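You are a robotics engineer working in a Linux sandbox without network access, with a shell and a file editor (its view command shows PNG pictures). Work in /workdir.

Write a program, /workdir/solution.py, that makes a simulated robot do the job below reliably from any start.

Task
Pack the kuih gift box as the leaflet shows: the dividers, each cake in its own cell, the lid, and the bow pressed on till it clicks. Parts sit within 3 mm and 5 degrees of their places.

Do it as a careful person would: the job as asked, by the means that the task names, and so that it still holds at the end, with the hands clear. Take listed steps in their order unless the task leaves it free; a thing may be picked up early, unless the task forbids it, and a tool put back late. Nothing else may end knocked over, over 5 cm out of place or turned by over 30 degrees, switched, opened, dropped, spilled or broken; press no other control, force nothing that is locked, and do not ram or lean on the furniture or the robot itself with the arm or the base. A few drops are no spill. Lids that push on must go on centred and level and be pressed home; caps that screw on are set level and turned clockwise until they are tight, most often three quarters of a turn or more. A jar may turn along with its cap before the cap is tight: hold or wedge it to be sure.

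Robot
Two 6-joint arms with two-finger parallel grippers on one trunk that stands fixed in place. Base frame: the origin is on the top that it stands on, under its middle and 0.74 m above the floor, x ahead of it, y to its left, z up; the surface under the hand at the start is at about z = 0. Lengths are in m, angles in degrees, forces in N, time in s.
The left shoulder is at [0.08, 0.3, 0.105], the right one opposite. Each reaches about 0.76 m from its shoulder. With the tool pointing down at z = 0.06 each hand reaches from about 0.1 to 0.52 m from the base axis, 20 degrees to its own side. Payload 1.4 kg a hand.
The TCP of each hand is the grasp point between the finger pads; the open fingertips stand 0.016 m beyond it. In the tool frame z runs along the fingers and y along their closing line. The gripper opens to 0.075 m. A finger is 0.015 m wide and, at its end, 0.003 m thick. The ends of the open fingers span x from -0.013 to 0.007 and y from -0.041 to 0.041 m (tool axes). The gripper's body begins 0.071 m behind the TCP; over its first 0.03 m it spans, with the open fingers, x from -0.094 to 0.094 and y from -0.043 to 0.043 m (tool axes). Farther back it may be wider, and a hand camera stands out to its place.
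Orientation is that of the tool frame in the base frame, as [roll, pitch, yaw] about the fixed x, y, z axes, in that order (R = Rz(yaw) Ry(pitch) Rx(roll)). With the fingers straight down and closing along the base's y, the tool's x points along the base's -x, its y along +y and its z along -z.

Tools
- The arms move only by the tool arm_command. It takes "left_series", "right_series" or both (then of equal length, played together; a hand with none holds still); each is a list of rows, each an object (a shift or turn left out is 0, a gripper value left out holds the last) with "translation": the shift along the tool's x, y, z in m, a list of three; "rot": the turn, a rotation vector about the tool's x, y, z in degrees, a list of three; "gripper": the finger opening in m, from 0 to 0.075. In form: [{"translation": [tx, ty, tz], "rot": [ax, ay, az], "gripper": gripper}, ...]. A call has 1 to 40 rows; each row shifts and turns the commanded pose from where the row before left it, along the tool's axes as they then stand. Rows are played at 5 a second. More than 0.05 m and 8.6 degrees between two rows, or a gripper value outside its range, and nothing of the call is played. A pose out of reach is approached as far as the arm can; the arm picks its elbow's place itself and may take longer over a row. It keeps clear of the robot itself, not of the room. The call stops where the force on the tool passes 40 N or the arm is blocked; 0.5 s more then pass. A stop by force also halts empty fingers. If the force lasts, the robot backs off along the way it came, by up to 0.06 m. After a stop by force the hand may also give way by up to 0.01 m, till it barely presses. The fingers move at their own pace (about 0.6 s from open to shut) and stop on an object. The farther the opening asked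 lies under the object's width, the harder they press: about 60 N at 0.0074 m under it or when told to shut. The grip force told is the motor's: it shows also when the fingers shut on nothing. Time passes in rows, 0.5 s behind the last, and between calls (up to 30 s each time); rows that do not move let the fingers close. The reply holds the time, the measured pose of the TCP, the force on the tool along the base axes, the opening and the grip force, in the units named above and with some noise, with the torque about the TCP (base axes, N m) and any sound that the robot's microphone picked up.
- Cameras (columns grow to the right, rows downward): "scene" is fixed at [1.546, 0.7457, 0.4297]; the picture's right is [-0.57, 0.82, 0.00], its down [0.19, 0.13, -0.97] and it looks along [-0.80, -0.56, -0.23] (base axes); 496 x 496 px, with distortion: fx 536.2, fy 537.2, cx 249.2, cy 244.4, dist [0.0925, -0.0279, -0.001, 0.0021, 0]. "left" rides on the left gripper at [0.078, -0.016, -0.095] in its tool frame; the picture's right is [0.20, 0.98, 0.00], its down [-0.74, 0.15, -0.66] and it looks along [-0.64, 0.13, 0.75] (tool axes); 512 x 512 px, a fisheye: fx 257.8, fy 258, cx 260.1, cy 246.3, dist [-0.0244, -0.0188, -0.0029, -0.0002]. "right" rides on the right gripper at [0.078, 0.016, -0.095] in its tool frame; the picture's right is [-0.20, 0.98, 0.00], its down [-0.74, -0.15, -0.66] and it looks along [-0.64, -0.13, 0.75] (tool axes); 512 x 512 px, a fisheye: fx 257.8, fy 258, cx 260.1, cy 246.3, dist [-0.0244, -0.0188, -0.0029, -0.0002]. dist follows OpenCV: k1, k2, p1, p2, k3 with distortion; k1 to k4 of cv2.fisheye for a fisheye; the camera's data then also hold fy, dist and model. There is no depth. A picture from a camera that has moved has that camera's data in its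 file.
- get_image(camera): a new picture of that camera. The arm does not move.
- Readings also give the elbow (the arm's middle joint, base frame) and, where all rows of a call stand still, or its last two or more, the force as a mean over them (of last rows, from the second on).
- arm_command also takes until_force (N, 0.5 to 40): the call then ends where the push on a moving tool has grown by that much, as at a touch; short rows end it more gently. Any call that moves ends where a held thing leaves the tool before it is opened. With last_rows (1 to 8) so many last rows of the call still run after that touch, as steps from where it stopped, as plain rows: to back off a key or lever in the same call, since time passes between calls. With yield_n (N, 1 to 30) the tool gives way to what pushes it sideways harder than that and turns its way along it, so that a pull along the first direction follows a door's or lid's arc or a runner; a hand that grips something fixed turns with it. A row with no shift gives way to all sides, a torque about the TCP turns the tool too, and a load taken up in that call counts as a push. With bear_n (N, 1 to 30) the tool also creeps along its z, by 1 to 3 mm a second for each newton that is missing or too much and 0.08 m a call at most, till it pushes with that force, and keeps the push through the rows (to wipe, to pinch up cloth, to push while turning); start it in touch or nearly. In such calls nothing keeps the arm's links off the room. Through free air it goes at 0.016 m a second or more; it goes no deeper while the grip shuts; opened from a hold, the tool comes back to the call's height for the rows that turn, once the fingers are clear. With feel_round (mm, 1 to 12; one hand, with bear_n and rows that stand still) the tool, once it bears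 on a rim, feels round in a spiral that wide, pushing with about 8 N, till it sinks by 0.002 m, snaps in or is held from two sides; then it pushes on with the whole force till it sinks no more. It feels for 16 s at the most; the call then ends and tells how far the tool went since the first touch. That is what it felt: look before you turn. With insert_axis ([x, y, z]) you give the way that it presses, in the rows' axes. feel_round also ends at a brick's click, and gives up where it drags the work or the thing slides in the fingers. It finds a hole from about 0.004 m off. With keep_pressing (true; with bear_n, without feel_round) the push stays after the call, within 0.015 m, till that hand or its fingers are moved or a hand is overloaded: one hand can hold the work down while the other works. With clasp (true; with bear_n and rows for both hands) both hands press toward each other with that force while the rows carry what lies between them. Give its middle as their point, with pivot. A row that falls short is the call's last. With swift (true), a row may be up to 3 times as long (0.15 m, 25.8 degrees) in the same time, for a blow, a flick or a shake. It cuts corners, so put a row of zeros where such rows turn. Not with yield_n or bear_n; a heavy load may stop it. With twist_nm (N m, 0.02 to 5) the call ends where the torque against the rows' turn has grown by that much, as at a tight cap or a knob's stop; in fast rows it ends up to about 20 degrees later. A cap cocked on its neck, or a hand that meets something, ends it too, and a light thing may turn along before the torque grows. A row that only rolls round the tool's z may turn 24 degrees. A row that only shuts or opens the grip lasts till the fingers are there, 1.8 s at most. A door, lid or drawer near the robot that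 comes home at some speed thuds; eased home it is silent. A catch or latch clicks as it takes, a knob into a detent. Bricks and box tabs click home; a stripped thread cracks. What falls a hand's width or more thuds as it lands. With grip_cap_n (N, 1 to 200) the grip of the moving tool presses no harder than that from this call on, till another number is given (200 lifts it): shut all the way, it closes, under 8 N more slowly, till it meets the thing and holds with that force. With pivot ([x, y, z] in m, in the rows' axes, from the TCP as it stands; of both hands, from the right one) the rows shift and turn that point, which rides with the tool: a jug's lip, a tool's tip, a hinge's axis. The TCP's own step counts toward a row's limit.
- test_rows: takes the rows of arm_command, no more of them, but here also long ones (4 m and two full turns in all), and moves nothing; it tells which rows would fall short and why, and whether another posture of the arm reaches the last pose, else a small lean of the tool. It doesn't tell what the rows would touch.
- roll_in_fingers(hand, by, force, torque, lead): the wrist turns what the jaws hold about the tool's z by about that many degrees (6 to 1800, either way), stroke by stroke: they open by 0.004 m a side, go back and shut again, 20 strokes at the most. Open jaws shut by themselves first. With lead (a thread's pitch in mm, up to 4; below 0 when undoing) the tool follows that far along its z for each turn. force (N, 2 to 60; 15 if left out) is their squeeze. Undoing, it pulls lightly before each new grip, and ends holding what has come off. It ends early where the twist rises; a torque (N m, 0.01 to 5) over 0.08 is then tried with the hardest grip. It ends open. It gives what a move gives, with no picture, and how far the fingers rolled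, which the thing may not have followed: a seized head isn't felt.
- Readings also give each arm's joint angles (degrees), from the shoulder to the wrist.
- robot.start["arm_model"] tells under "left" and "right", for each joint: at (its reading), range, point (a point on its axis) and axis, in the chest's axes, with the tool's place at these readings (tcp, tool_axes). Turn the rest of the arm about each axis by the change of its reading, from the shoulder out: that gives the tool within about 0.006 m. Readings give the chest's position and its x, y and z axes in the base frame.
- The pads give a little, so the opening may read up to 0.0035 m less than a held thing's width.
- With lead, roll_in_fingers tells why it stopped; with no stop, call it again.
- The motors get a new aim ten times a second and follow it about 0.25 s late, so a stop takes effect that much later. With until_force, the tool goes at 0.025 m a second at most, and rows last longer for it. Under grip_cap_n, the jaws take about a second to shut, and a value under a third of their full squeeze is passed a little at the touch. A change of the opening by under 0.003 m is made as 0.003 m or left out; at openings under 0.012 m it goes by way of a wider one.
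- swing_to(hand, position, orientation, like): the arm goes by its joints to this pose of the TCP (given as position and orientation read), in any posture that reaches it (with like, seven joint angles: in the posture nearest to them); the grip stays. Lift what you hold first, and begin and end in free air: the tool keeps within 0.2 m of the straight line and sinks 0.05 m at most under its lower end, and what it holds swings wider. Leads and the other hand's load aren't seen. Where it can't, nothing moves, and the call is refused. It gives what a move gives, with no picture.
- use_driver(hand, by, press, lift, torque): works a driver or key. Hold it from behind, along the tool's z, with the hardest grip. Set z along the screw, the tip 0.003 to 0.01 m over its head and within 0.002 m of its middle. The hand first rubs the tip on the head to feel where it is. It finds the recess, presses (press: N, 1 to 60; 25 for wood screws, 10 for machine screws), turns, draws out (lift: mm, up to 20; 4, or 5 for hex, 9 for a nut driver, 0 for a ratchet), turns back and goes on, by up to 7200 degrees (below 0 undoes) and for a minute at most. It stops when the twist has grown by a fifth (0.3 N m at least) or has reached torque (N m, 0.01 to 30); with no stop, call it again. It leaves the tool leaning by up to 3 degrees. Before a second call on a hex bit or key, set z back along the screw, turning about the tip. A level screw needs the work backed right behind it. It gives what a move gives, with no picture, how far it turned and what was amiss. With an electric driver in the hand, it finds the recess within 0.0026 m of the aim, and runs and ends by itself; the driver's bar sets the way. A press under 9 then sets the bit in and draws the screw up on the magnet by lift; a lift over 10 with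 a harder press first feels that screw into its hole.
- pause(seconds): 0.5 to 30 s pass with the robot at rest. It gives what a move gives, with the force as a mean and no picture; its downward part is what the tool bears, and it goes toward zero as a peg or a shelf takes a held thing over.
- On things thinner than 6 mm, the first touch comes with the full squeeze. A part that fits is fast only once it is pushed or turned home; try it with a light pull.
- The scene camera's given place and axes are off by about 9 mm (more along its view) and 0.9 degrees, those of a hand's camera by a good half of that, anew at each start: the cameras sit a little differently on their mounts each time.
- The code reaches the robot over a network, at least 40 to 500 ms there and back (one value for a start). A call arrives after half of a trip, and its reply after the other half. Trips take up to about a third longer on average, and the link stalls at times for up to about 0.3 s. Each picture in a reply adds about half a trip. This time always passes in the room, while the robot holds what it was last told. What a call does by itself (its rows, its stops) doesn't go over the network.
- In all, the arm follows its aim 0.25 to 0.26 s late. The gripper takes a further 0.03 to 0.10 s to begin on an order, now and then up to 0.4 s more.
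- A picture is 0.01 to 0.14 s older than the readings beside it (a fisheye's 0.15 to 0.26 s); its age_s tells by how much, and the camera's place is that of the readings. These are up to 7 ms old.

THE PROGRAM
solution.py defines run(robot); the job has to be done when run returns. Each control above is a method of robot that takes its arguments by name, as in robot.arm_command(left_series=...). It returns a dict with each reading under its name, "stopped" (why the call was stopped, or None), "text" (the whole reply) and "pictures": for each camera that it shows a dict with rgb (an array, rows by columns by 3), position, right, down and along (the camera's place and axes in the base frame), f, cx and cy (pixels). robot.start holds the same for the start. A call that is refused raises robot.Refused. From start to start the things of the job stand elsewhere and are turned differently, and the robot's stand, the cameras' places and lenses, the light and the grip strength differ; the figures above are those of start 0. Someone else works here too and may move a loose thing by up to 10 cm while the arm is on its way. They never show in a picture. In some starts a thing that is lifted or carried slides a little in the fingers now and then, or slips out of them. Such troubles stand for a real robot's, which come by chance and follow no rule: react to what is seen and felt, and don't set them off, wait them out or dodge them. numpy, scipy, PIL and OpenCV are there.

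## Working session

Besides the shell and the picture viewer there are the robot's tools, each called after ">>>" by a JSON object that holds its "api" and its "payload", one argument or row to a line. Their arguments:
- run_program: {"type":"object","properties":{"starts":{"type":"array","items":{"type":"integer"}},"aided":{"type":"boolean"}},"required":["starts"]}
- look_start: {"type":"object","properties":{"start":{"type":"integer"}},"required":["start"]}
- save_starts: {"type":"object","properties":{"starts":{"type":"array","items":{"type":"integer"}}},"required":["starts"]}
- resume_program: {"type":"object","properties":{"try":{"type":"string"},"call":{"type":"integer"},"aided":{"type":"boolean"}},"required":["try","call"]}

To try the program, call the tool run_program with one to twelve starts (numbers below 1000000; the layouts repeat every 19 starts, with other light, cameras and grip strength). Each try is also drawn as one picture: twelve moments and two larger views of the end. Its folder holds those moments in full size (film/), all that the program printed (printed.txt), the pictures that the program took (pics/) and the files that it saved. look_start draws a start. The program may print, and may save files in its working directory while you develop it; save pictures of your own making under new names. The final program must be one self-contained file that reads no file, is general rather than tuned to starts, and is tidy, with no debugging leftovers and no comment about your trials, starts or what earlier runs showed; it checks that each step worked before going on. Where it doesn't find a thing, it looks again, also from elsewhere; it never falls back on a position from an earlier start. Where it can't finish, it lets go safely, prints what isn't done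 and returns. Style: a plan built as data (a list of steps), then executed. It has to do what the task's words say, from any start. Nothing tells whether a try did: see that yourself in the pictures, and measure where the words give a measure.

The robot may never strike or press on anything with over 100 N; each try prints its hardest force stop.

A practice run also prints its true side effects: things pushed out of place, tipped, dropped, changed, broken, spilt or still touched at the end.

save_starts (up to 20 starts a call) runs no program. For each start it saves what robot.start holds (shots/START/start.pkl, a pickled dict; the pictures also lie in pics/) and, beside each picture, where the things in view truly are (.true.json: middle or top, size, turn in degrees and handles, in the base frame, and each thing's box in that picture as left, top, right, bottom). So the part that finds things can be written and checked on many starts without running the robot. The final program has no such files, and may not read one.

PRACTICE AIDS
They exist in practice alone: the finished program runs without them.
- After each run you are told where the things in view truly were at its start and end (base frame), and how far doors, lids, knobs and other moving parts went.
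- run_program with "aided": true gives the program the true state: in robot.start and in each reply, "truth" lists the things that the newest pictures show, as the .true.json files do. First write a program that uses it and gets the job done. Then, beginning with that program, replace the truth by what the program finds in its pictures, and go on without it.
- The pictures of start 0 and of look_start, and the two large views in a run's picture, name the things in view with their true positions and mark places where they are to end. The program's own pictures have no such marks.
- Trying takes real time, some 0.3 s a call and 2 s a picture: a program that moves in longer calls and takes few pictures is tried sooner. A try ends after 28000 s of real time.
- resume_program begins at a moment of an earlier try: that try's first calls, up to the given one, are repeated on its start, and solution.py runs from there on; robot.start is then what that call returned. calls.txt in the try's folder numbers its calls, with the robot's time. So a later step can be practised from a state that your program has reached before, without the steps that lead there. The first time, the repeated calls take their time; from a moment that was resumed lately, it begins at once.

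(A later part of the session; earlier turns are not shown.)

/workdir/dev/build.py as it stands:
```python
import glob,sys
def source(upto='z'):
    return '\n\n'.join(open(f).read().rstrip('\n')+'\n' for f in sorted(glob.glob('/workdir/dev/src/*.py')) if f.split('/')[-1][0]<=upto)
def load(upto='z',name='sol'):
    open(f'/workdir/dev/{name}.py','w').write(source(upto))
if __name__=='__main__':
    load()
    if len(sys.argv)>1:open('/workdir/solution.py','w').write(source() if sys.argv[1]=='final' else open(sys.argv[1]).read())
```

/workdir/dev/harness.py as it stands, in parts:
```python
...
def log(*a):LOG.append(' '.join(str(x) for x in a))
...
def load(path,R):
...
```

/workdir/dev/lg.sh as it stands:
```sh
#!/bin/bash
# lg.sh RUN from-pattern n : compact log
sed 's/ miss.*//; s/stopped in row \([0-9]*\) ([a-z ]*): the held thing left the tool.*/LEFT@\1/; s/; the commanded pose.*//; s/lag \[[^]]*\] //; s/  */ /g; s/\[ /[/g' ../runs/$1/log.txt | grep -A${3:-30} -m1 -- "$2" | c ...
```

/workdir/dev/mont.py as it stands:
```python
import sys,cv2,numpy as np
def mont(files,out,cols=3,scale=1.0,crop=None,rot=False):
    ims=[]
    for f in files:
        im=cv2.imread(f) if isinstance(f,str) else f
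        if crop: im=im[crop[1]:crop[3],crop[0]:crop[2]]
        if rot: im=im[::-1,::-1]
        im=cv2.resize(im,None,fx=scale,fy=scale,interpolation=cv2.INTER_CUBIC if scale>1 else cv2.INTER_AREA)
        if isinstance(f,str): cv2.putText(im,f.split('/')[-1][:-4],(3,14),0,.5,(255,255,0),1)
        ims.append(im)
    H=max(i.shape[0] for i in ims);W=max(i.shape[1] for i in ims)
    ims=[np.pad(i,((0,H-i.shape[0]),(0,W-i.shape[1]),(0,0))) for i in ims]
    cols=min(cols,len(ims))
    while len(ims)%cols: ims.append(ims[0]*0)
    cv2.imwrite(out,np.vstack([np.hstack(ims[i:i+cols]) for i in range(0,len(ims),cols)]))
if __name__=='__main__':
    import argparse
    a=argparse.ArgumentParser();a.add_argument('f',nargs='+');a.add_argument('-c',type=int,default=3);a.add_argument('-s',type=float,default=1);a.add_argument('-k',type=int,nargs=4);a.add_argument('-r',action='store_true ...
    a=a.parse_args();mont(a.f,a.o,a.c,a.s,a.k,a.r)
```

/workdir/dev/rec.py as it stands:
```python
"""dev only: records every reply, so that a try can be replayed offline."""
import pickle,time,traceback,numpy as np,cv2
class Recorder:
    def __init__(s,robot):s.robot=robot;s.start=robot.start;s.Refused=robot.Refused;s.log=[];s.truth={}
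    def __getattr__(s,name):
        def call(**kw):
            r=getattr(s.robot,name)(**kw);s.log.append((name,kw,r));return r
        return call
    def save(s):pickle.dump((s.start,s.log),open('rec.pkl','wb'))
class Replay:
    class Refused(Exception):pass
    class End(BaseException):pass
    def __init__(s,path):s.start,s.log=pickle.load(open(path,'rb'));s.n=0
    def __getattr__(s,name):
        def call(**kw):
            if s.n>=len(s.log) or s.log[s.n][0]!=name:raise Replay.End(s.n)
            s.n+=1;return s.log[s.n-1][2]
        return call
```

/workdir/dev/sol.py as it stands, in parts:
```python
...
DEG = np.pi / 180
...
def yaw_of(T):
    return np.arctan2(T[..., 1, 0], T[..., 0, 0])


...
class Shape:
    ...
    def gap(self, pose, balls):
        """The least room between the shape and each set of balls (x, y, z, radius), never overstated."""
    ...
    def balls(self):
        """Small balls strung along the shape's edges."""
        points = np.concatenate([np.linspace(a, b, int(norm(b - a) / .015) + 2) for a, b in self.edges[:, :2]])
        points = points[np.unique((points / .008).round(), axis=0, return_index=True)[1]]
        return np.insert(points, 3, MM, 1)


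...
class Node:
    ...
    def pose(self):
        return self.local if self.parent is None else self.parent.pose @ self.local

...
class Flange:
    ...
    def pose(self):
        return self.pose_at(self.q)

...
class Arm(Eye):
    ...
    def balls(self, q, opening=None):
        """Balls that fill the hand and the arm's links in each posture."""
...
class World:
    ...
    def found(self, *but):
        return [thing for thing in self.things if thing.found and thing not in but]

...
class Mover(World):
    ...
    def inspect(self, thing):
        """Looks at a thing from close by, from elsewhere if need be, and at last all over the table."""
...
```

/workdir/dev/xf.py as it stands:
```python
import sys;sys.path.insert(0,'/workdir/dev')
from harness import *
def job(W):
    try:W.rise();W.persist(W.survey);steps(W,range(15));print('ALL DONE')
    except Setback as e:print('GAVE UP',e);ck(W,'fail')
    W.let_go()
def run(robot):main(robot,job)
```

```bash
cd /workdir/dev && cat harness.py; ls ../runs | tail -30; grep -n "CK\|SETBACK\|WAY\|GAVE" ../runs/028_start0/log.txt | cut -c1-200
```

```text
"""dev: runs a function on a Packer with logging, drawn pictures, checkpoints and a recording."""
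import sys,os,time,traceback,pickle,copy;sys.path.insert(0,'/workdir/dev')
import sol,dbg,cv2,numpy as np
from sol import *
from rec import Recorder,Replay
np.set_printoptions(precision=1,suppress=True,linewidth=200)
U=spread(1,1,1,1,1,1)
LOG=[];CFG=dict(out='.',draw=True,base=0)
def log(*a):LOG.append(' '.join(str(x) for x in a))
def say(*a):log(*a);print(*a)
def calls(R):return CFG['base']+(len(R.log) if isinstance(R,Recorder) else R.n)
def patch(cls,name):
    def deco(f):
        old=getattr(cls,name);old=getattr(old,'orig',old)
        def new(s,*a,**k):return f(old,s,*a,**k)
        new.orig=old;setattr(cls,name,new)
    return deco
@patch(World,'look')
def _(f,W,arm,*wanted):
    r=f(W,arm,*wanted)
    log('look',W.looks,arm.side,dbg.tracks(W,wanted) if wanted else '','MISSED '+','.join(dbg.short(t) for t in W.things if t.missed) if any(t.missed for t in W.things) else '', 'inhand %s'%(untwist(arm.held.local)/U) if arm.held else '')
    if CFG['draw']:cv2.imwrite(f"{CFG['out']}/L{W.looks:03d}.jpg",dbg.draw(W,arm,sol),[1,88])
    return r
@patch(World,'judge')
def _(f,W,arm,node,*a):
    m=f(W,arm,node,*a);node.latest=dbg.Brief(m);return m
@patch(Arm,'send')
def _(f,a,poses,grip=None,**kw):
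    try:r=f(a,poses,grip,**kw);return r
    except Exception as e:r=repr(e);raise
    finally:
        if 'r' in locals():
            e=a.told(a.reply)
            ex=[x for x in a.reply['text'].split('\n') if not x.startswith(('left','right','time','chest'))]
            log(' ',calls(a.robot),'t%.0f'%a.reply['time'],a.side[0],len(poses),'p',a.pose[:3,3]*1e3,'lag',(poses[-1]-e)[:3,3]*1e3,'F',a.force,'w%.1f g%.1f'%(a.opening*1e3,a.reply[a.side+'_grip_force']),r or '',' '.join(ex)[:200])
@patch(Arm,'follow')
def _(f,a,path,stride,**kw):
    r=f(a,path,stride,**kw);g=a.chain.tool(np.array(path[-1]));e=a.chain.tool(a.q)
    LOG[-1]+=' miss %s %.1f'%((e-g)[:3,3]*1e3,sol.apart(e,g)[1]/DEG);return r
@patch(Setback,'__init__')
def _(f,e,*a):
    f(e,*a);log('SETBACK',a[0])
class P(pickle.Pickler):
    def persistent_id(s,o):
        if isinstance(o,(Recorder,Replay)):return 'robot'
        if isinstance(o,(View,Match)):return 'none'
        if isinstance(o,Shape):return 'none'
        if isinstance(o,Step):return PLAN.index(o) if o in PLAN else None
        if isinstance(o,dict) and 'pictures' in o:return 'reply'
def ck(W,name):
    log('CK',name,calls(W.robot))
    with open(f"{CFG['out']}/ck_{name}.pkl",'wb') as f:P(f).dump((calls(W.robot),W))
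def load(path,R):
    class Un(pickle.Unpickler):
        def persistent_load(s,i):return PLAN[i] if isinstance(i,int) else dict(robot=R,none=None,reply=R.start)[i]
    CFG['base'],W=Un(open(path,'rb')).load()
    for t in W.things:t.shape,t.bulk,t.family=(TOPS if t.parent is W.box and t.kind in TOPS else SHAPES)[t.kind],BULKS[t.kind],t.kind.split()[-1]
    W.setbacks=0
    for t in W.things:t.period=PERIODS.get(t.kind,90)*DEG
    for a in W.arms:a.shunned=getattr(a,'shunned',[])
    return W
def main(robot,job,out='.',resume=None):
    CFG.update(out=out,base=0);LOG.clear()
    R=robot if isinstance(robot,Replay) else Recorder(robot);W=load('/workdir/runs/'+resume,R) if resume else Packer(R);t0=time.time()
    try:job(W)
    except Replay.End as e:print('replay ends at',e)
    except Exception:
        print(traceback.format_exc()[-(60 if 'too many' in traceback.format_exc()[-40:] else 500):])
    print('real %.0fs cpu %.0fs looks %d calls %d'%(time.time()-t0,time.process_time(),W.looks,calls(R)))
    open(out+'/log.txt','w').write('\n'.join(LOG)+'\n')
    if R is not robot:R.save();ck(W,'end')
    return W
def err(W,way):return untwist(inv(W.box.pose@way.place)@way.thing.pose)/U
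@patch(Packer,'way')
def _(f,W,step,things=None):
    w=f(W,step,things)
    if things is None:log('WAY',step.kind,w and '%s %.1f tilt %.0f at %s'%(w.arm.side,w.cost,np.arccos(-w.grasp[2,2])/DEG,w.grasp[:3,3]*1e3))
    return w
@patch(Packer,'sits')
def _(f,W,step,*a):
    t=W.packed.get(step)
    if t is None or t.parent is not W.box:return f(W,step,*a)
    last=[t.pose];put=t.put
    t.put=lambda *x:(last.append(t.pose),put(*x))
    try:r=f(W,step,*a)
    finally:del t.put
    T=inv(W.seat(t,step.place))@(last[-1] if len(last)>1 else t.pose)
    log('SITS',step.kind,r,T[:3,3]*1e3,'%.1f %.1f'%(np.arccos(min(T[2,2],1))/DEG,wrap(yaw_of(T),np.pi/2)/DEG));return r
@patch(Packer,'stand')
def _(f,W,steps):
    t=time.process_time();r=f(W,steps)
    log('STAND',len(steps),r and '%s %s %.0f -> %s %.0f rel %.0f'%(r[1].side,r[0][0,:2,3]*1e3,yaw_of(r[0][0])/DEG,r[0][-1,:2,3]*1e3,yaw_of(r[0][-1])/DEG,r[3]/DEG),'%.0fs'%(time.process_time()-t));return r
def steps(W,ks):
    for k in ks:ck(W,k);W.do(PLAN,k)
009_start36
010_start0
011_start0
012_start0
013_start0
014_start2
015_start2
016_start2
017_start2
018_start2
019_start2
020_start2
021_start2
022_start2
023_start2
024_start2
025_start2
026_start2
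027_start2
028_start0
028_start1
028_start2
029_start2
030_start2
031_start0
032_start0
033_start0
034_start0
035_start0
036_start0
23:CK 0 22
25:WAY yellow divider left 2.6 tilt 53 at [60.  -0.  26.5]
51:CK 1 46
52:WAY yellow divider left 2.5 tilt 53 at [60.  -0.  26.5]
76:CK 2 68
77:WAY white divider None
91:WAY white divider left 3.2 tilt 55 at [60.1 -0.  26.3]
100:SETBACK the hand met something
102:WAY white divider left 3.1 tilt 55 at [60.1 -0.  26.3]
107:SETBACK the white divider is not seen
111:WAY white divider left 3.2 tilt 55 at [60.1 -0.  26.3]
116:SETBACK the white divider is not seen
120:WAY white divider left 3.2 tilt 55 at [60.1 -0.  26.3]
125:SETBACK the white divider is not seen
129:WAY white divider left 3.2 tilt 55 at [60.1 -0.  26.3]
136:SETBACK the hand met something
138:WAY white divider left 3.2 tilt 55 at [60.1 -0.  26.3]
141:SETBACK the white divider is not seen
145:WAY white divider left 3.2 tilt 55 at [60.1 -0.  26.3]
152:SETBACK the hand met something
153:SETBACK too many setbacks
154:CK fail 128
```

```bash
cd /workdir/dev && cat src/c_seeing.py
```

```text
# ---------------------------------------------------------------- pictures

PALETTE = np.array(list(COLOUR.values()), float)
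LUMA = np.array([.3, .59, .11])
SCATTER = .3 ** 2 * PALETTE[:, :, None] * PALETTE[:, None] + 9 ** 2 * np.eye(3)


def contrasts():
    """For each pair of stuffs, the mix of red, green and blue that steps by one between them in any shade."""
    step = PALETTE[:, None] - PALETTE
    mix = np.linalg.solve(SCATTER[:, None] + SCATTER, step[..., None])[..., 0]
    power = (mix * step).sum(-1, keepdims=True)
    mix, plainness = mix / np.maximum(power, 1.5), np.clip(power[..., 0] / 8, .1, 1) * (power[..., 0] > .2)
    for lit, behind in [(top, 'shade') for top in ('pink', 'yellow', 'blue', 'green')] + [('yellow', 'lemon')]:
        pair = STUFF.index(lit), STUFF.index(behind)
        mix[pair], plainness[pair] = 2 * LUMA / (PALETTE[pair[0]] @ LUMA), .6
    return mix, plainness


CONTRAST, PLAINNESS = contrasts()
HUES = dict(blue=(90, 165, .25), pink=(10, 65, .33), red=(-40, 10, .5), yellow=(-102, -45, .27),
            green=(-142, -102, .3), ribbon=(-178, -138, .3))    # from and to in degrees, least saturation


class View:
    """A fisheye picture, balanced on the table's colour. Points are given in the camera's axes."""

    def __init__(self, picture, pose, balance):
        self.focus = np.array([picture['f'], picture['fy']])
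        self.centre, self.bend = np.array([picture['cx'], picture['cy']]), np.r_[picture['dist'][::-1], 1]
        rgb = picture['rgb'].astype(np.float32)
        self.pixels = np.dstack(np.meshgrid(*map(np.arange, rgb.shape[1::-1])))
        self.lit = (norm(self.pixels - self.centre) < 262).astype(np.uint8)
        self.clear = self.lit.copy()
        self.balance = self.table_colour(rgb[::4, ::4], pose, balance)
        self.image = rgb * (PALETTE[0] / self.balance).astype(np.float32)

    def table_colour(self, rgb, pose, known):
        rays = self.rays(self.pixels[::4, ::4]) @ pose[:3, :3].T
        red, green, blue = np.moveaxis(rgb + 1, -1, 0)
        pink = ((rays[..., 2] < -pose[2, 3]) & (green > 50) & (red > 1.06 * green) & (red < 1.5 * green)
                & (red * blue > 1.02 * green ** 2) & (blue < 1.15 * green))
        if pink.sum() < 100:
            return known
        return np.median(rgb[pink & (green >= np.median(green[pink]))], axis=0)

    def project(self, points):
        r = np.hypot(points[..., 0], points[..., 1]) + 1e-12
        angle = np.arctan2(r, points[..., 2])
        scale = angle * np.polyval(self.bend, np.minimum(angle, 1.3) ** 2) / r
        return points[..., :2] * scale[..., None] * self.focus + self.centre

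    def rays(self, pixels):
        xy = (pixels - self.centre) / self.focus
        angle = r = norm(xy)[..., None] + 1e-12
        for _ in range(6):
            angle = r / np.polyval(self.bend, np.minimum(angle, 1.3) ** 2)
        return np.concatenate([xy * np.sin(angle) / r, np.cos(angle)], -1)

    @staticmethod
    def sample(image, pixels, how=cv2.INTER_LINEAR):
        count = pixels.size // 2
        spots = np.zeros((count // 512 + 1, 512, 2), np.float32)
        spots.reshape(-1, 2)[:count] = pixels.reshape(-1, 2)
        values = cv2.remap(image, spots, None, how).reshape((-1,) + image.shape[2:])
        return values[:count].reshape(pixels.shape[:-1] + image.shape[2:])

    def sees(self, pixels):
        return self.sample(self.clear, pixels, cv2.INTER_NEAREST) > 0

    def cover(self, shape, pose, margin=3):
        """Marks the pixels as hidden that a shape stands in front of."""
        t = np.linspace(0, 1, 16)[:, None, None]
        for k in range(len(shape.stuff)):
            edges = shape.edges[shape.owners == k]
            points = apply(pose, (edges[:, 0] * (1 - t) + edges[:, 1] * t).reshape(-1, 3))
            points = points[points[:, 2] > .05 * norm(points)]
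            if len(points):
                hull = cv2.convexHull(self.project(points).round().astype(np.int32))
                cv2.fillConvexPoly(self.clear, hull, 0)
                cv2.polylines(self.clear, [hull], True, 0, 2 * margin)

    def soft(self):
        return cv2.GaussianBlur(self.image, None, 1.5)

    def tints(self):
        """For each tint a picture that tells how much each pixel has it, from 0 to 1."""
        image = cv2.GaussianBlur(self.image, None, .7)
        red, green, blue = np.moveaxis(np.log(image + 8), -1, 0)
        warm, cool, light = red - green - .08, blue - green + .06, image.mean(-1)
        hue, strength = np.arctan2(cool, warm) / DEG, np.hypot(warm, cool)
        tints = {name: (hue > low) & (hue < high) & (strength > least) for name, (low, high, least) in HUES.items()}
        tints.update(table=(warm > .065) & (warm < .32) & (abs(cool + .03) < .14) & (light > 60),
                     dark=(light < 70) & (strength < .35), pale=(warm < .07) & (strength < .38) & (light > 55),
                     bright=np.clip(image[..., 1] / cv2.blur(image[..., 1], (25, 25)) - .8, 0, .5) * 2,
                     gilt=np.clip((cv2.medianBlur(cool, 5) + cv2.blur(cool, (15, 15))) / 2 - cool - .02, 0, .08) / .08)
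        tints['paper'] = tints['pale'] & (light > .7 * cv2.dilate(light, np.ones((31, 31))))
        return {name: cv2.GaussianBlur(tint.astype(np.float32), None, .8) for name, tint in tints.items()}

    def spot(self, look, camera, free, places, count):
        """The likeliest poses of a thing with this look at the given places, judged by the free pixels."""
        period, rows = look
        free = free.astype(np.float32)

        def rate(poses, tint, wanted, points):
            pixels = self.project(apply(inv(camera) @ poses, np.array(points) * MM))
            seen, has = self.sample(free, pixels), self.sample(self.tints[tint], pixels)
            return ((seen * (has if wanted else 1 - has)).mean(-1) + .05) / (seen.mean(-1) + .25)

        poses = flat(*places.T, np.arctan2(*(camera[:2, 3] - places).T[::-1]))
        poses = poses[rate(poses, *rows[0]) > .45]
        if period == 360:
            poses = poses[np.argsort(norm(poses[:, :3, 3] - camera[:3, 3]))[:1500]]
        turns = about(2, np.arange(0, period or 1, 6) * DEG)
        scores = np.ones((len(turns), len(poses)))
        for done, row in enumerate(rows, 1):
            alive = np.nonzero(scores > .3 ** done * .5)
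            scores[alive] *= rate(poses[alive[1]] @ turns[alive[0]], *row)
            scores[scores < .45 ** len(rows)] = 0
        found, apart = [], max(norm(np.array(rows[1][2])[:, :2]).mean() * MM / 2, .03)
        while len(found) < count and scores.size and scores.max() > 0:
            turn, place = np.unravel_index(scores.argmax(), scores.shape)
            found.append((poses[place] @ turns[turn], scores.max() ** (1 / len(rows))))
            scores[:, norm(poses[:, :3, 3] - poses[place, :3, 3]) < apart] = 0
        return found

    def agreement(self, shape, pose, scene):
        """How many pixels of a shape should show, and the share of them that have its tints."""
        corners = self.project(apply(pose, np.concatenate(shape.corners))).clip(0, 511)
        low, size = corners.min(0), np.ptp(corners, axis=0) + 1e-6
        pixels = low + size * np.random.default_rng(0).random((1200, 2))
        pixels = pixels[self.sees(pixels)]
        rays = self.rays(pixels)
        depth, stuff = first_hit([(shape, pose)], rays)
        shows = np.isfinite(depth)
        shows[shows] = depth[shows] < first_hit(scene, rays[shows])[0]
        has = [self.sample(self.tints[tint], pixels[shows & (stuff == STUFF.index(name))]) / usual
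               for name, (tint, usual) in TINT_OF.items() if STUFF.index(name) in shape.stuff]
        has = np.concatenate(has + [np.zeros(0)])
        return len(has) * size.prod() / 1200, has.sum() / max(len(has), 1)


def first_hit(scene, rays):
    """Distance and stuff of what each camera ray meets first in a scene: a list of (shape, pose)."""
    depth, stuff = np.full(len(rays), np.inf), np.full(len(rays), STUFF.index('far'))
    for shape, pose in scene:
        far, met = shape.hit(-pose[:3, 3] @ pose[:3, :3], rays @ pose[:3, :3])
        depth, stuff = np.minimum(depth, far), np.where(far < depth, met, stuff)
    return depth, stuff


class Outline:
    """Points along the visible outline of a shape, with the colour step to be expected across each."""

    def __init__(self, view, shape, pose, scene):
        eye = -pose[:3, 3] @ pose[:3, :3]
        facing = np.einsum('nkj,nj->nk', shape.edges[:, 2:], eye - shape.edges[:, 0])
        rim = (facing[:, 0] * facing[:, 1] < 0) & shape.traced[shape.owners]
        edges, owners = shape.edges[rim], shape.owners[rim]
        lengths = norm(view.project(apply(pose, edges[:, 1])) - view.project(apply(pose, edges[:, 0])))
        ends = np.cumsum(np.minimum(lengths, 300))
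        gap = np.clip(ends[-1] / 400, 2, 5)
        steps = np.interp(np.arange(.5 * gap, ends[-1] + gap / 2, gap), np.r_[0, ends], np.arange(len(ends) + 1))
        index = np.minimum(steps.astype(int), len(ends) - 1)
        a, b, n1, n2 = np.moveaxis(edges[index], 1, 0)
        points = a + (b - a) * (steps - index)[:, None]
        out = unit(np.cross(b - a, points - eye))
        out *= np.sign((out * (n1 + n2)).sum(1))[:, None]
        far = norm(points - eye)
        on, beside = apply(pose, points), apply(pose, points + out * far[:, None] * 1.5 / view.focus[0])
        depth, back = first_hit([(shape, pose), *scene], unit(np.r_[on, beside]))
        stuff, back = shape.stuff[owners[index]], back[len(on):]
        face = np.where(facing[rim][index, :1] > 0, n1, n2)
        mirrors = (stuff == STUFF.index('card')) & (face[:, 2] < .5) & ((face * (eye - points)).sum(1) < .6 * far)
        keep = (view.sees(view.project(on)) & (depth[:len(on)] > far - .8 * MM) & ~mirrors
                & (depth[len(on):] > far - 4 * MM) & (PLAINNESS[stuff, back] > 0))
        self.view, self.gap = view, gap
        self.points, self.along, self.out = points[keep], unit(b - a)[keep], out[keep]
        self.stuff, self.back = stuff[keep], back[keep]
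        self.contrast = CONTRAST[self.stuff, self.back]

    def pixels(self, pose):
        """Where the points lie in the picture, and their outward normals there."""
        at, ahead, outside = (self.view.project(apply(pose, self.points + 1e-4 * step))
                              for step in (0, self.along, self.out))
        normal = unit((ahead - at)[..., ::-1] * [1, -1])
        return at, normal * np.sign(((outside - at) * normal).sum(-1, keepdims=True))

    def score(self, poses, width, most=70):
        """How well the colours on both sides of the outline agree, for each of a stack of poses."""
        pick = slice(None, None, len(self.points) // most + 1)
        normal = self.pixels(poses[0])[1][pick]
        at = self.view.project(apply(poses, self.points[pick]))
        inside, outside = at - width * normal, at + width * normal
        step = self.view.sample(self.view.soft, inside) - self.view.sample(self.view.soft, outside)
        step = np.clip((step * self.contrast[pick]).sum(-1), -.3, .7) / .7
        return np.where(self.view.sees(inside) & self.view.sees(outside), step, .15).mean(-1)

    def seek(self, pose, reach):
        """For each point the likeliest edge within reach pixels: (place, normal, trust).

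        Colour tells which edge it is; brightness, which the camera keeps sharper, tells just where it lies.
        """
        at, normal = self.pixels(pose)
        offsets = np.arange(-2 * reach - 8, 2 * reach + 9) / 2
        line = at[:, None] + offsets[:, None] * normal[:, None]
        along = normal[:, None, ::-1] * [1, -1]
        colours = sum(self.view.sample(self.view.image, line + k * along) for k in (-1, 0, 1)) / 3
        colours[~self.view.sees(line)] = np.nan
        slopes = (colours[:, :-6] + 2 * colours[:, 1:-5] + colours[:, 2:-4]
                  - colours[:, 4:-2] - 2 * colours[:, 5:-1] - colours[:, 6:]) / 4
        offsets = offsets[4:-4]
        near = np.exp(-(offsets / reach) ** 2) * (abs(offsets) <= reach)
        rough, height = summit(np.einsum('nsc,nc->ns', slopes, self.contrast), offsets, .5, near)
        step = (PALETTE[self.stuff] - PALETTE[self.back]) @ LUMA
        light = np.sign(step[:, None]) * (slopes @ LUMA)
        fine, sharp = summit(light, offsets, 60, np.exp(-((offsets - rough[:, None]) / 2) ** 2))
        offset = np.where((abs(step) > 40) & (sharp > 20) & (abs(fine - rough) < 2.8), fine, rough)
        return at + offset[:, None] * normal, normal, np.clip((height - .05) / .15, 0, 1)


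def summit(curves, places, most, liking):
    """The place and the height of each curve's best peak; heights count up to a limit, and as they are liked."""
    before, middle, after = curves[:, :-2], curves[:, 1:-1], curves[:, 2:]
    peaks = np.where((middle >= before) & (middle > after) & (liking > 0), middle, 0)
    best = (np.clip(peaks, 0, most) * liking).argmax(1)
    a, b, c, peak = (np.nan_to_num(v[np.arange(len(best)), best]) for v in (before, middle, after, peaks))
    return places[best] + .5 * np.clip((a - c) / np.minimum(2 * (a - 2 * b + c), -1e-6), -.5, .5), peak


class Match:
    """A shape's pose in a view, found from a guess with this covariance (as a twist in the shape's axes).

    offset is the twist from the guess, weight its information matrix, share the part of the outline seen.
    """

    def __init__(self, view, shape, guess, doubt, scene):
        self.offset, self.weight, self.share, self.length = np.zeros(6), np.zeros((6, 6)), 0., 0.
        trace = lambda: Outline(view, shape, guess @ twist(self.offset), scene)
        outline, prior = trace(), np.linalg.inv(doubt)
        if len(outline.points) < 12:
            return
        self.search(outline, guess, doubt)
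        for reach in (5, 4, 3, 2, 2):
            if reach in (5, 3):
                outline = trace()
            if len(outline.points) < 12:
                return
            edge, normal, trust = outline.seek(guess @ twist(self.offset), reach)
            poses = guess @ twist(self.offset + 1e-6 * np.eye(7, 6, -1))
            misses = ((view.project(apply(poses, outline.points)) - edge) * normal).sum(-1)
            miss, J, step = misses[0], (misses[1:] - misses[0]).T / 1e-6, np.zeros(6)
            for width in np.array([3, 2, 1.5, 1, 1, 1]) * max(reach / 4, .7):
                w = trust / (1 + ((miss + J @ step) / width) ** 2) ** 2 * outline.gap / 10
                self.weight = J.T @ (J * w[:, None])
                step = -np.linalg.solve(self.weight + prior, J.T @ (w * miss) + prior @ self.offset)
            self.offset = self.offset + step
        self.outline, self.miss, self.trust = outline, miss + J @ step, trust
        self.share = np.average(trust * (abs(self.miss) < 1.2), weights=PLAINNESS[outline.stuff, outline.back])
        self.length = len(miss) * outline.gap
        self.pull = prior @ self.offset + self.weight @ self.offset

    def search(self, outline, guess, doubt):
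        """Narrows a wide guess down by drawing poses and keeping those that fit the picture best."""
        draws, prior, cloud = np.random.default_rng(0), np.linalg.inv(doubt), doubt
        for _ in range(5):
            offsets = self.offset + draws.normal(size=(500, 6)) @ np.linalg.cholesky(cloud).T * 1.3
            offsets[0] = self.offset
            poses = guess @ twist(offsets)
            scatter = norm(outline.view.project(apply(poses[:40], outline.points[::5])).std(0)).mean()
            if scatter < 1.8:
                return
            score = outline.score(poses, np.clip(scatter / 5, 1.5, 4))
            best = offsets[np.argsort(.008 * (offsets @ prior * offsets).sum(1) - score)[:15]]
            self.offset = best[:3].mean(0) if scatter < 4 else best[0]
            cloud = .7 * np.cov(best.T) + .1 * cloud
```

```bash
cd /workdir/dev && W=230 ./lg.sh 028_start0 "CK 2" 62; cat ../runs/028_start0/printed.txt | tail; ls ../runs/028_start0 | head -80 | tr '\n' ' '
```

```text
CK 2 68
WAY white divider None
STAND 2 right [499.3 -8.6] 148 -> [478. -30.] -152 rel 0 1s
 69 t116 l 17 p [243.4 373.5 329.1] F [0.8 -1.1 -2.2] w10.9 g0.1 
 70 t119 r 16 p [437.3 -77.9 93.8] F [-2. -1.8 0.1] w21.1 g0.0 
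look 26 right box:66/920/11161/126 MISSED pc 
 72 t122 r 7 p [445.6 -81.9 52.8] F [-5.8 -4.7 -1.1] w21.1 g0.1 
look 27 right box:74/945/14946/129 MISSED pc 
 74 t124 r 4 p [446.7 -83.8 37.9] F [1.4 1.9 1.1] w21.1 g0.1 
 75 t127 r 2 p [446.9 -83.6 35.8] F [0.2 0.6 0.5] w2.9 g30.7 
 76 t128 r 2 p [446.9 -83.6 35.8] F [0.5 0.6 0.6] w2.9 g30.4 
 77 t132 r 21 p [520.7 -112.5 35.6] F [-1.1 0.1 0.5] w2.9 g29.9 
 78 t134 r 2 p [519.3 -112.9 35.8] F [1.8 1.1 -0.3] w17.0 g0.1 
 79 t136 r 7 p [519.3 -113. 85.3] F [-3.5 -1.9 -0.9] w17.0 g0.1 
look 28 right box:63/980/10641/126 MISSED pc 
WAY white divider left 3.2 tilt 55 at [60.1 -0. 26.3]
 81 t141 r 17 p [242.4 -371.7 327. ] F [1. 1.1 1.8] w17.0 g0.1 
 82 t146 l 21 p [668.8 68.3 77.7] F [-6.3 3.2 -0.3] w17.0 g0.0 
look 29 left wd:84/136/783/57 MISSED pc 
 84 t148 l 6 p [686.2 61.7 58.1] F [9.7 -3.2 4.1] w17.0 g0.1 
look 30 left wd:73/132/1111/42 MISSED pc 
 86 t150 l 4 p [686.2 60.7 55.8] F [-0.6 -0.6 8.1] w17.0 g0.0 
 87 t152 l 3 p [687.3 60.1 55. ] F [-8.1 2.6 9.2] w17.0 g0.1 
 88 t153 l 3 p [687.3 60.1 54.2] F [-7. 2.5 11. ] w17.0 g0.1 
SETBACK the hand met something
 89 t156 l 12 p [671.3 68.2 75.8] F [8.6 -2.9 -0.4] w17.0 g0.0 
WAY white divider left 3.1 tilt 55 at [60.1 -0. 26.3]
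 90 t157 l 3 p [674.1 68.7 64.7] F [-3.6 1.7 1. ] w17.0 g0.1 
look 31 left wd:80/124/840/58 MISSED pc 
 92 t160 l 7 p [686.2 62.7 56.3] F [2.2 -1.6 8.9] w17.0 g0.1 
look 32 left wd:71/126/1154/45 MISSED pc 
SETBACK the white divider is not seen
 94 t163 l 11 p [669. 68.8 83.3] F [3.6 -1.2 -0.1] w17.0 g0.1 
 95 t164 l 4 p [634.7 97.6 115.3] F [5.2 -2.4 0.3] w17.0 g0.1 
look 33 left wd:100/144/454/116 MISSED pc 
WAY white divider left 3.2 tilt 55 at [60.1 -0. 26.3]
 97 t166 l 4 p [670.6 70. 61.1] F [-3.9 2.4 -1.1] w17.0 g0.1 
look 34 left wd:79/116/748/51 MISSED pc 
 99 t169 l 6 p [686.3 63.1 56.7] F [-7.6 2. 2.4] w17.0 g0.1 
look 35 left wd:68/124/1169/48 MISSED pc 
SETBACK the white divider is not seen
 101 t172 l 11 p [667.5 67.6 93. ] F [3.5 -0.4 -0.1] w17.0 g0.0 
 102 t174 l 3 p [641. 90.8 110.3] F [8.2 -3.7 1.5] w17.0 g0.1 
look 36 left wd:100/140/384/114 MISSED pc 
WAY white divider left 3.2 tilt 55 at [60.1 -0. 26.3]
 104 t176 l 4 p [670.2 68.7 69.9] F [-8.4 4.5 -1.6] w17.0 g0.0 
look 37 left wd:81/128/782/55 MISSED pc 
 106 t178 l 6 p [686. 62.5 56.7] F [-5.6 2. 4.8] w17.0 g0.0 
look 38 left wd:76/128/1166/40 MISSED pc 
SETBACK the white divider is not seen
 108 t182 l 11 p [666.2 67.1 97.5] F [4.9 -1.6 0.8] w17.0 g0.1 
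 109 t183 l 4 p [617.6 69.2 126.1] F [6.7 -3.1 1.2] w17.0 g0.0 
look 39 left wd:91/146/789/48 MISSED pc 
WAY white divider left 3.2 tilt 55 at [60.1 -0. 26.3]
 111 t185 l 4 p [669.5 67.7 71.3] F [-0.1 0.1 -0.4] w17.0 g0.0 
look 40 left wd:80/130/823/49 MISSED pc 
 113 t188 l 6 p [685.9 63.1 57.9] F [3.5 -2.6 3.8] w17.0 g0.1 
look 41 left wd:71/132/1093/49 MISSED pc 
 115 t190 l 4 p [687.3 61.7 56.6] F [-7.7 2.4 6.2] w17.0 g0.1 
 116 t191 l 3 p [687.2 61.5 55.2] F [-4.4 0.4 10.6] w17.0 g0.0 
SETBACK the hand met something
 117 t194 l 12 p [670.2 68.2 82.1] F [1.4 -1. -0.6] w17.0 g0.1 
WAY white divider left 3.2 tilt 55 at [60.1 -0. 26.3]
Setback: the hand met something
Setback: the white divider is not seen
Setback: the white divider is not seen
Setback: the white divider is not seen
Setback: the hand met something
Setback: the white divider is not seen
Setback: the hand met something
GAVE UP too many setbacks
real 253s cpu 34s looks 45 calls 130
L001.jpg L002.jpg L003.jpg L004.jpg L005.jpg L006.jpg L007.jpg L008.jpg L009.jpg L010.jpg L011.jpg L012.jpg L013.jpg L014.jpg L015.jpg L016.jpg L017.jpg L018.jpg L019.jpg L020.jpg L021.jpg L022.jpg L023.jpg L024.jpg L025.jpg L026.jpg L027.jpg L028.jpg L029.jpg L030.jpg L031.jpg L032.jpg L033.jpg L034.jpg L035.jpg L036.jpg L037.jpg L038.jpg L039.jpg L040.jpg L041.jpg L042.jpg L043.jpg L044.jpg L045.jpg calls.txt ck_0.pkl ck_1.pkl ck_2.pkl ck_end.pkl ck_fail.pkl film film.png log.txt pics printed.txt rec.pkl solution.py 
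```

```bash
cd /workdir/dev && python3 mont.py ../runs/028_start0/L029.jpg ../runs/028_start0/L030.jpg ../runs/028_start0/L032.jpg ../runs/028_start0/L035.jpg -c 2 -s 1.2 -k 260 330 800 830; W=200 ./lg.sh 028_start0 "CK 0" 20
```

```text
CK 0 22
STAND 4 None 3s
WAY yellow divider left 2.6 tilt 53 at [60. -0. 26.5]
 23 t42 r 7 p [244. -370.5 325.4] F [0.2 1.4 -0.3] w15.0 g0.1 
 24 t46 l 19 p [682.7 130.2 76.6] F [-6.4 2.1 -0.4] w17.6 g0.1 
look 10 left yd:79/108/820/107 MISSED pc 
 26 t49 l 6 p [701.8 125. 45.3] F [-15.2 4.8 -2.2] w17.6 g0.0 
look 11 left yd:70/102/1102/107 MISSED pc 
 28 t51 l 4 p [704.8 126.3 33.9] F [0.4 -0.1 1.6] w17.6 g0.1 
 29 t52 l 2 p [706.6 126.6 33.5] F [0. -0.2 0.7] w1.9 g59.7 
 30 t55 l 10 p [687.6 130.6 75.6] F [3.3 -0.9 -0.5] w1.9 g60.3 
look 12 left yd:88/112/827/102 MISSED pc inhand [-12.6 0.1 62.5 161. -0. -80.4]
 32 t59 l 16 p [434.7 -4.4 81. ] F [3.7 -2.5 0.3] w1.9 g60.0 
look 13 left yd:53/118/829/105 box:85/780/28029/138 MISSED pc inhand [-12.7 0.1 62.5 161.1 0. -80.2]
 34 t61 l 5 p [429. 0.5 73.6] F [-7. 4.5 -1.5] w1.9 g59.4 
look 14 left yd:63/108/852/108 box:84/965/25110/137 MISSED pc inhand [-12.6 0.1 62.4 161.1 0. -80.2]
 36 t63 l 3 p [429.3 0.7 71.3] F [0.2 -0.8 1.3] w1.9 g59.8 
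 37 t64 l 3 p [429.2 0.1 71.3] F [2.2 -1.4 0.3] w1.9 g60.6 
look 15 left yd:64/112/853/108 box:84/690/25365/139 MISSED pc inhand [-12.6 0.1 62.4 161.1 0. -80.2]
 39 t67 l 6 p [436.9 -5.3 69.2] F [-3. 0.9 -0.1] w1.9 g60.3 
 40 t70 l 12 p [436.4 -4.1 47.1] F [0.1 -0.1 1.5] w1.9 g59.8 
```

View /workdir/dev/v.png

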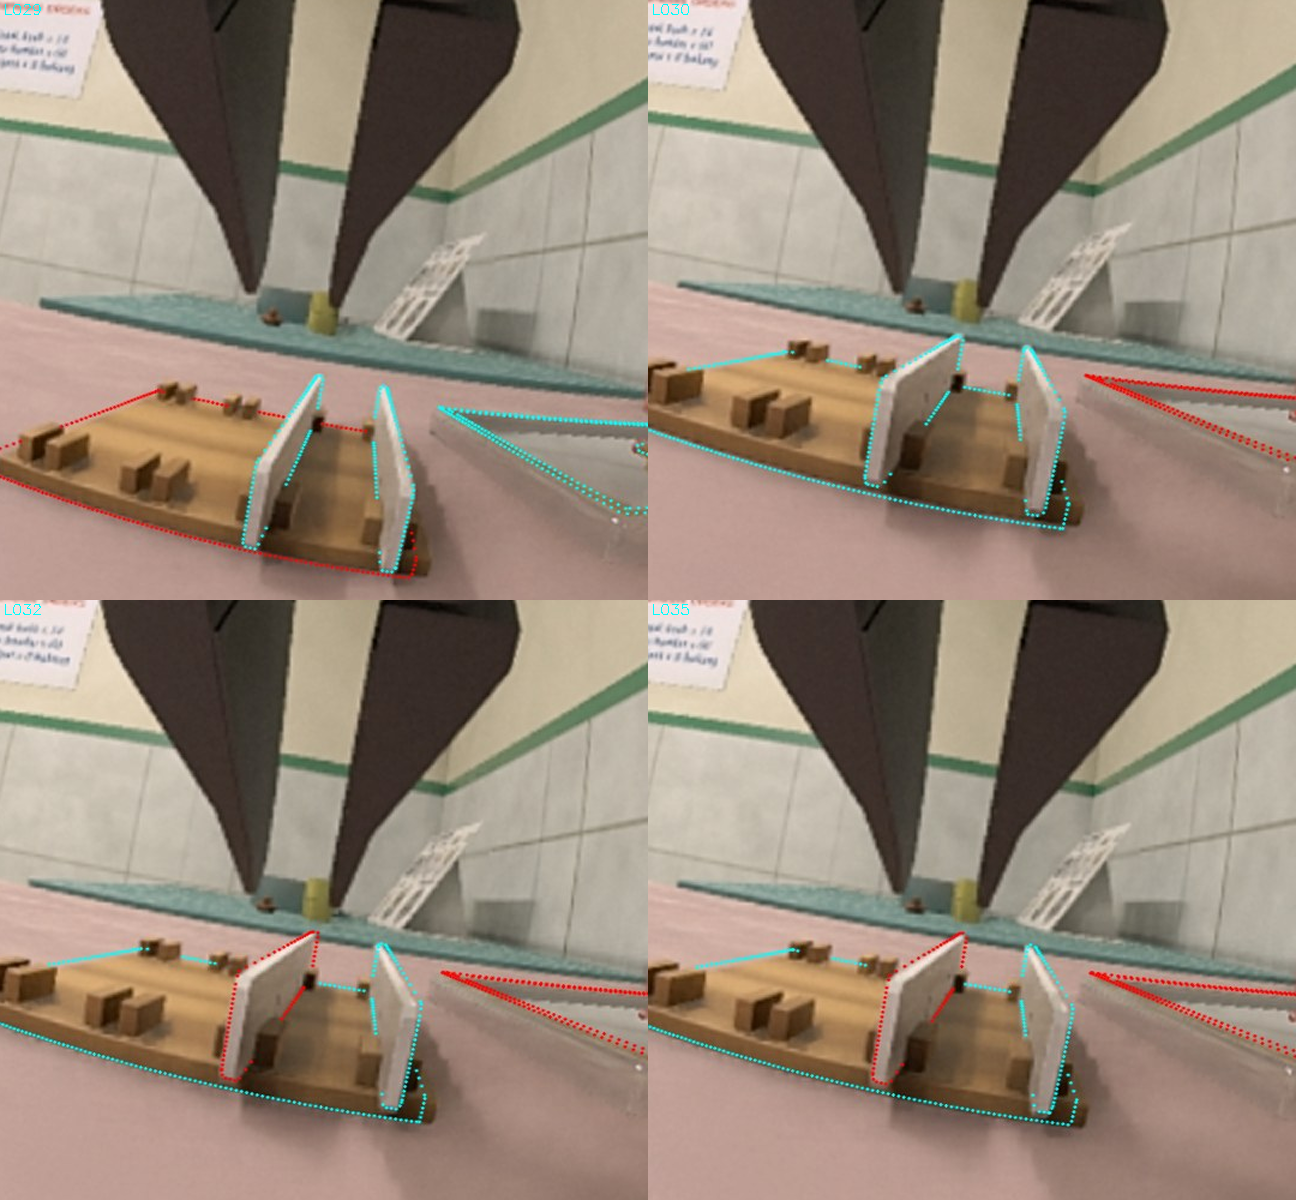

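```bash
cd /workdir/dev && ls ../runs/028_start0/film; python3 - <<'E'
import sys;sys.path.insert(0,'/workdir/dev')
import subprocess;subprocess.run(['python3','build.py','xf.py'])
from harness import *
R=Replay('/workdir/runs/028_start0/rec.pkl') if False else None
import inspect,rec;print(inspect.getsource(rec))
E
cat rl.py
```

```text
00_0s.png
01_21s.png
02_35s.png
03_55s.png
04_73s.png
05_84s.png
06_102s.png
07_115s.png
08_141s.png
09_166s.png
10_185s.png
11_216s.png
"""dev only: records every reply, so that a try can be replayed offline."""
import pickle,time,traceback,numpy as np,cv2
class Recorder:
    def __init__(s,robot):s.robot=robot;s.start=robot.start;s.Refused=robot.Refused;s.log=[];s.truth={}
    def __getattr__(s,name):
        def call(**kw):
            r=getattr(s.robot,name)(**kw);s.log.append((name,kw,r));return r
        return call
    def save(s):pickle.dump((s.start,s.log),open('rec.pkl','wb'))
class Replay:
    class Refused(Exception):pass
    class End(BaseException):pass
    def __init__(s,path):s.start,s.log=pickle.load(open(path,'rb'));s.n=0
    def __getattr__(s,name):
        def call(**kw):
            if s.n>=len(s.log) or s.log[s.n][0]!=name:raise Replay.End(s.n)
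            s.n+=1;return s.log[s.n-1][2]
        return call

"""rl.py RUN k look0 look1: replays a try from checkpoint k with the current code, as far as the calls agree."""
from harness import *
import os,re
run,k,a,b=sys.argv[1],sys.argv[2],int(sys.argv[3]),int(sys.argv[4])
R=Replay(f'/workdir/runs/{run}/rec.pkl');W=load(f'/workdir/runs/{run}/ck_{k}.pkl',R)
m=re.search(r"resume='(.*?)'",open(f'/workdir/runs/{run}/solution.py').read())
first=int(re.search(r'CK \w+ (\d+)',open(f'/workdir/runs/{run}/log.txt').read()).group(1)) if m else 0
R.n=CFG['base']-first;CFG.update(base=first,out='/tmp/rp');os.makedirs('/tmp/rp',exist_ok=True)
old=World.look
def look(W,arm,*w):
    r=old(W,arm,*w)
    if W.looks>=b:raise Replay.End()
    return r
World.look=look
try:steps(W,range(int(k),15))
except (Replay.End,Setback) as e:print('end',e)
for l in LOG:
    if not l.startswith(' ') and not(l.startswith('look') and int(l.split()[1])<a):print(l[:200])
```

```bash
cd /workdir/dev && python3 mont.py ../runs/028_start0/film/09_166s.png ../runs/028_start0/film/10_185s.png -c 2 -s 1.3; python3 - <<'E'
import sys;sys.path.insert(0,'/workdir/dev')
from harness import *
R=Replay('/workdir/runs/028_start0/rec.pkl');W=load('/workdir/runs/028_start0/ck_fail.pkl',R)
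a=W.arms[0]
print(a.q/DEG,a.pose[:3,3]*1e3)
b=a.balls(a.q)
print((b[-13:]*1e3).round())
for t in W.found():print(t.kind,t.pose[:3,3]*1e3,yaw_of(t.pose)/DEG,t.bulk.gap(t.pose,b)*1e3)
print(R.log[87][2]['text'])
E
```

```text
[-22.4  66.   20.1  42.1 -10.5  -9.3] [687.4  62.8  55.1]
[[564.  66.  46.  16.]
 [565.  66.  77.  11.]
 [573.  73. 104.  11.]
 [582.  80. 125.  14.]
 [ 78. 292. 105.  50.]
 [168. 256. 148.  40.]
 [234. 228. 180.  40.]
 [301. 200. 213.  55.]
 [348. 181. 216.  65.]
 [406. 157. 220.  55.]
 [464. 133. 225.  45.]
 [534. 104. 230.  42.]
 [561.  93. 207.  42.]]
box [486.3 -27.3  -0.1] -154.43421342005874 3.3906724563516377
tray [202.3  44.    0.3] -175.9435102066479 122.24041920558992
rack [756.   70.4   0.2] 171.54860026098092 27.752025190455708
leaflet [ 391.3 -281.8    0.2] 96.82570607537544 257.1971006764751
lid [ 781.3 -129.    -0.4] -177.06702149311087 86.50673637511245
bow [ 137.5 -165.5    0. ] 84.1347653969995 349.9146488718796
red cake [131.1 105.9   3.9] 126.65609894915055 134.56953366074833
yellow divider [499.5 -55.1   5.8] -154.54977009738508 68.44731716486152
white divider [752.1  55.2   6.4] 171.55796961341156 14.447442426622551
pink cake [263.4 114.7   4. ] -173.1803795009289 138.02638564056167
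yellow cake [207.  -22.5   4. ] 90.93885517398645 225.97787133494464
blue cake [140.8 -27.3   4.1] 96.72828157159702 249.7030580547087
green cake [273.1 -17.7   4.1] -179.41659423340906 200.9689869023516
yellow divider [473.1   0.2   5.9] -154.3196982177794 16.77326845395274
white divider [747.9  23.5   6.3] 171.5479790116699 22.364889865583073
pink cake [197.5 110.    4. ] 94.33863057131039 135.35665657607746
yellow cake [202.1  43.9   3.9] 89.84364496384926 184.8696982328482
blue cake [136.2  38.8   4.1] 91.16872658594045 192.09530807735774
green cake [268.1  48.4   4. ] -171.40649003352434 161.72119104669238
time: 152.7
left_position: [0.6911, 0.0619, 0.048]
left_orientation: [-178.0, 52.5, 172.7]
left_ft_force: [-6.1, 0.8, 11.3]
left_mean force: [-7.01, 2.45, 11.02]
left_torque: [0.18, 1.68, -0.13]
left_width: 0.017
left_grip_force: 0.1
left_joint angles: [22.5, 66.1, 0.0, 33.7, 28.4, 100.1, 9.4]
left_elbow: [0.3011, 0.2002, 0.2119]
right_position: [0.2468, -0.3685, 0.3211]
right_orientation: [-179.8, 45.6, 159.9]
right_ft_force: [1.5, -0.3, 0.5]
right_mean force: [0.54, 0.28, 0.56]
right_torque: [-0.05, -0.03, -0.02]
right_width: 0.017
right_grip_force: 0.0
right_joint angles: [-19.9, -29.9, 0.0, 85.8, 78.4, 90.4, 0.2]
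right_elbow: [-0.045, -0.2621, 0.3341]
left joints allow a turn about the tool's z of: [130.0, -110.0]
chest position: [-0.0001, 0.0002, 0.105]
chest axes: [[1.0, 0.0, 0.0002], [0.0, 1.0, 0.0], [-0.0002, 0.0, 1.0]]
```

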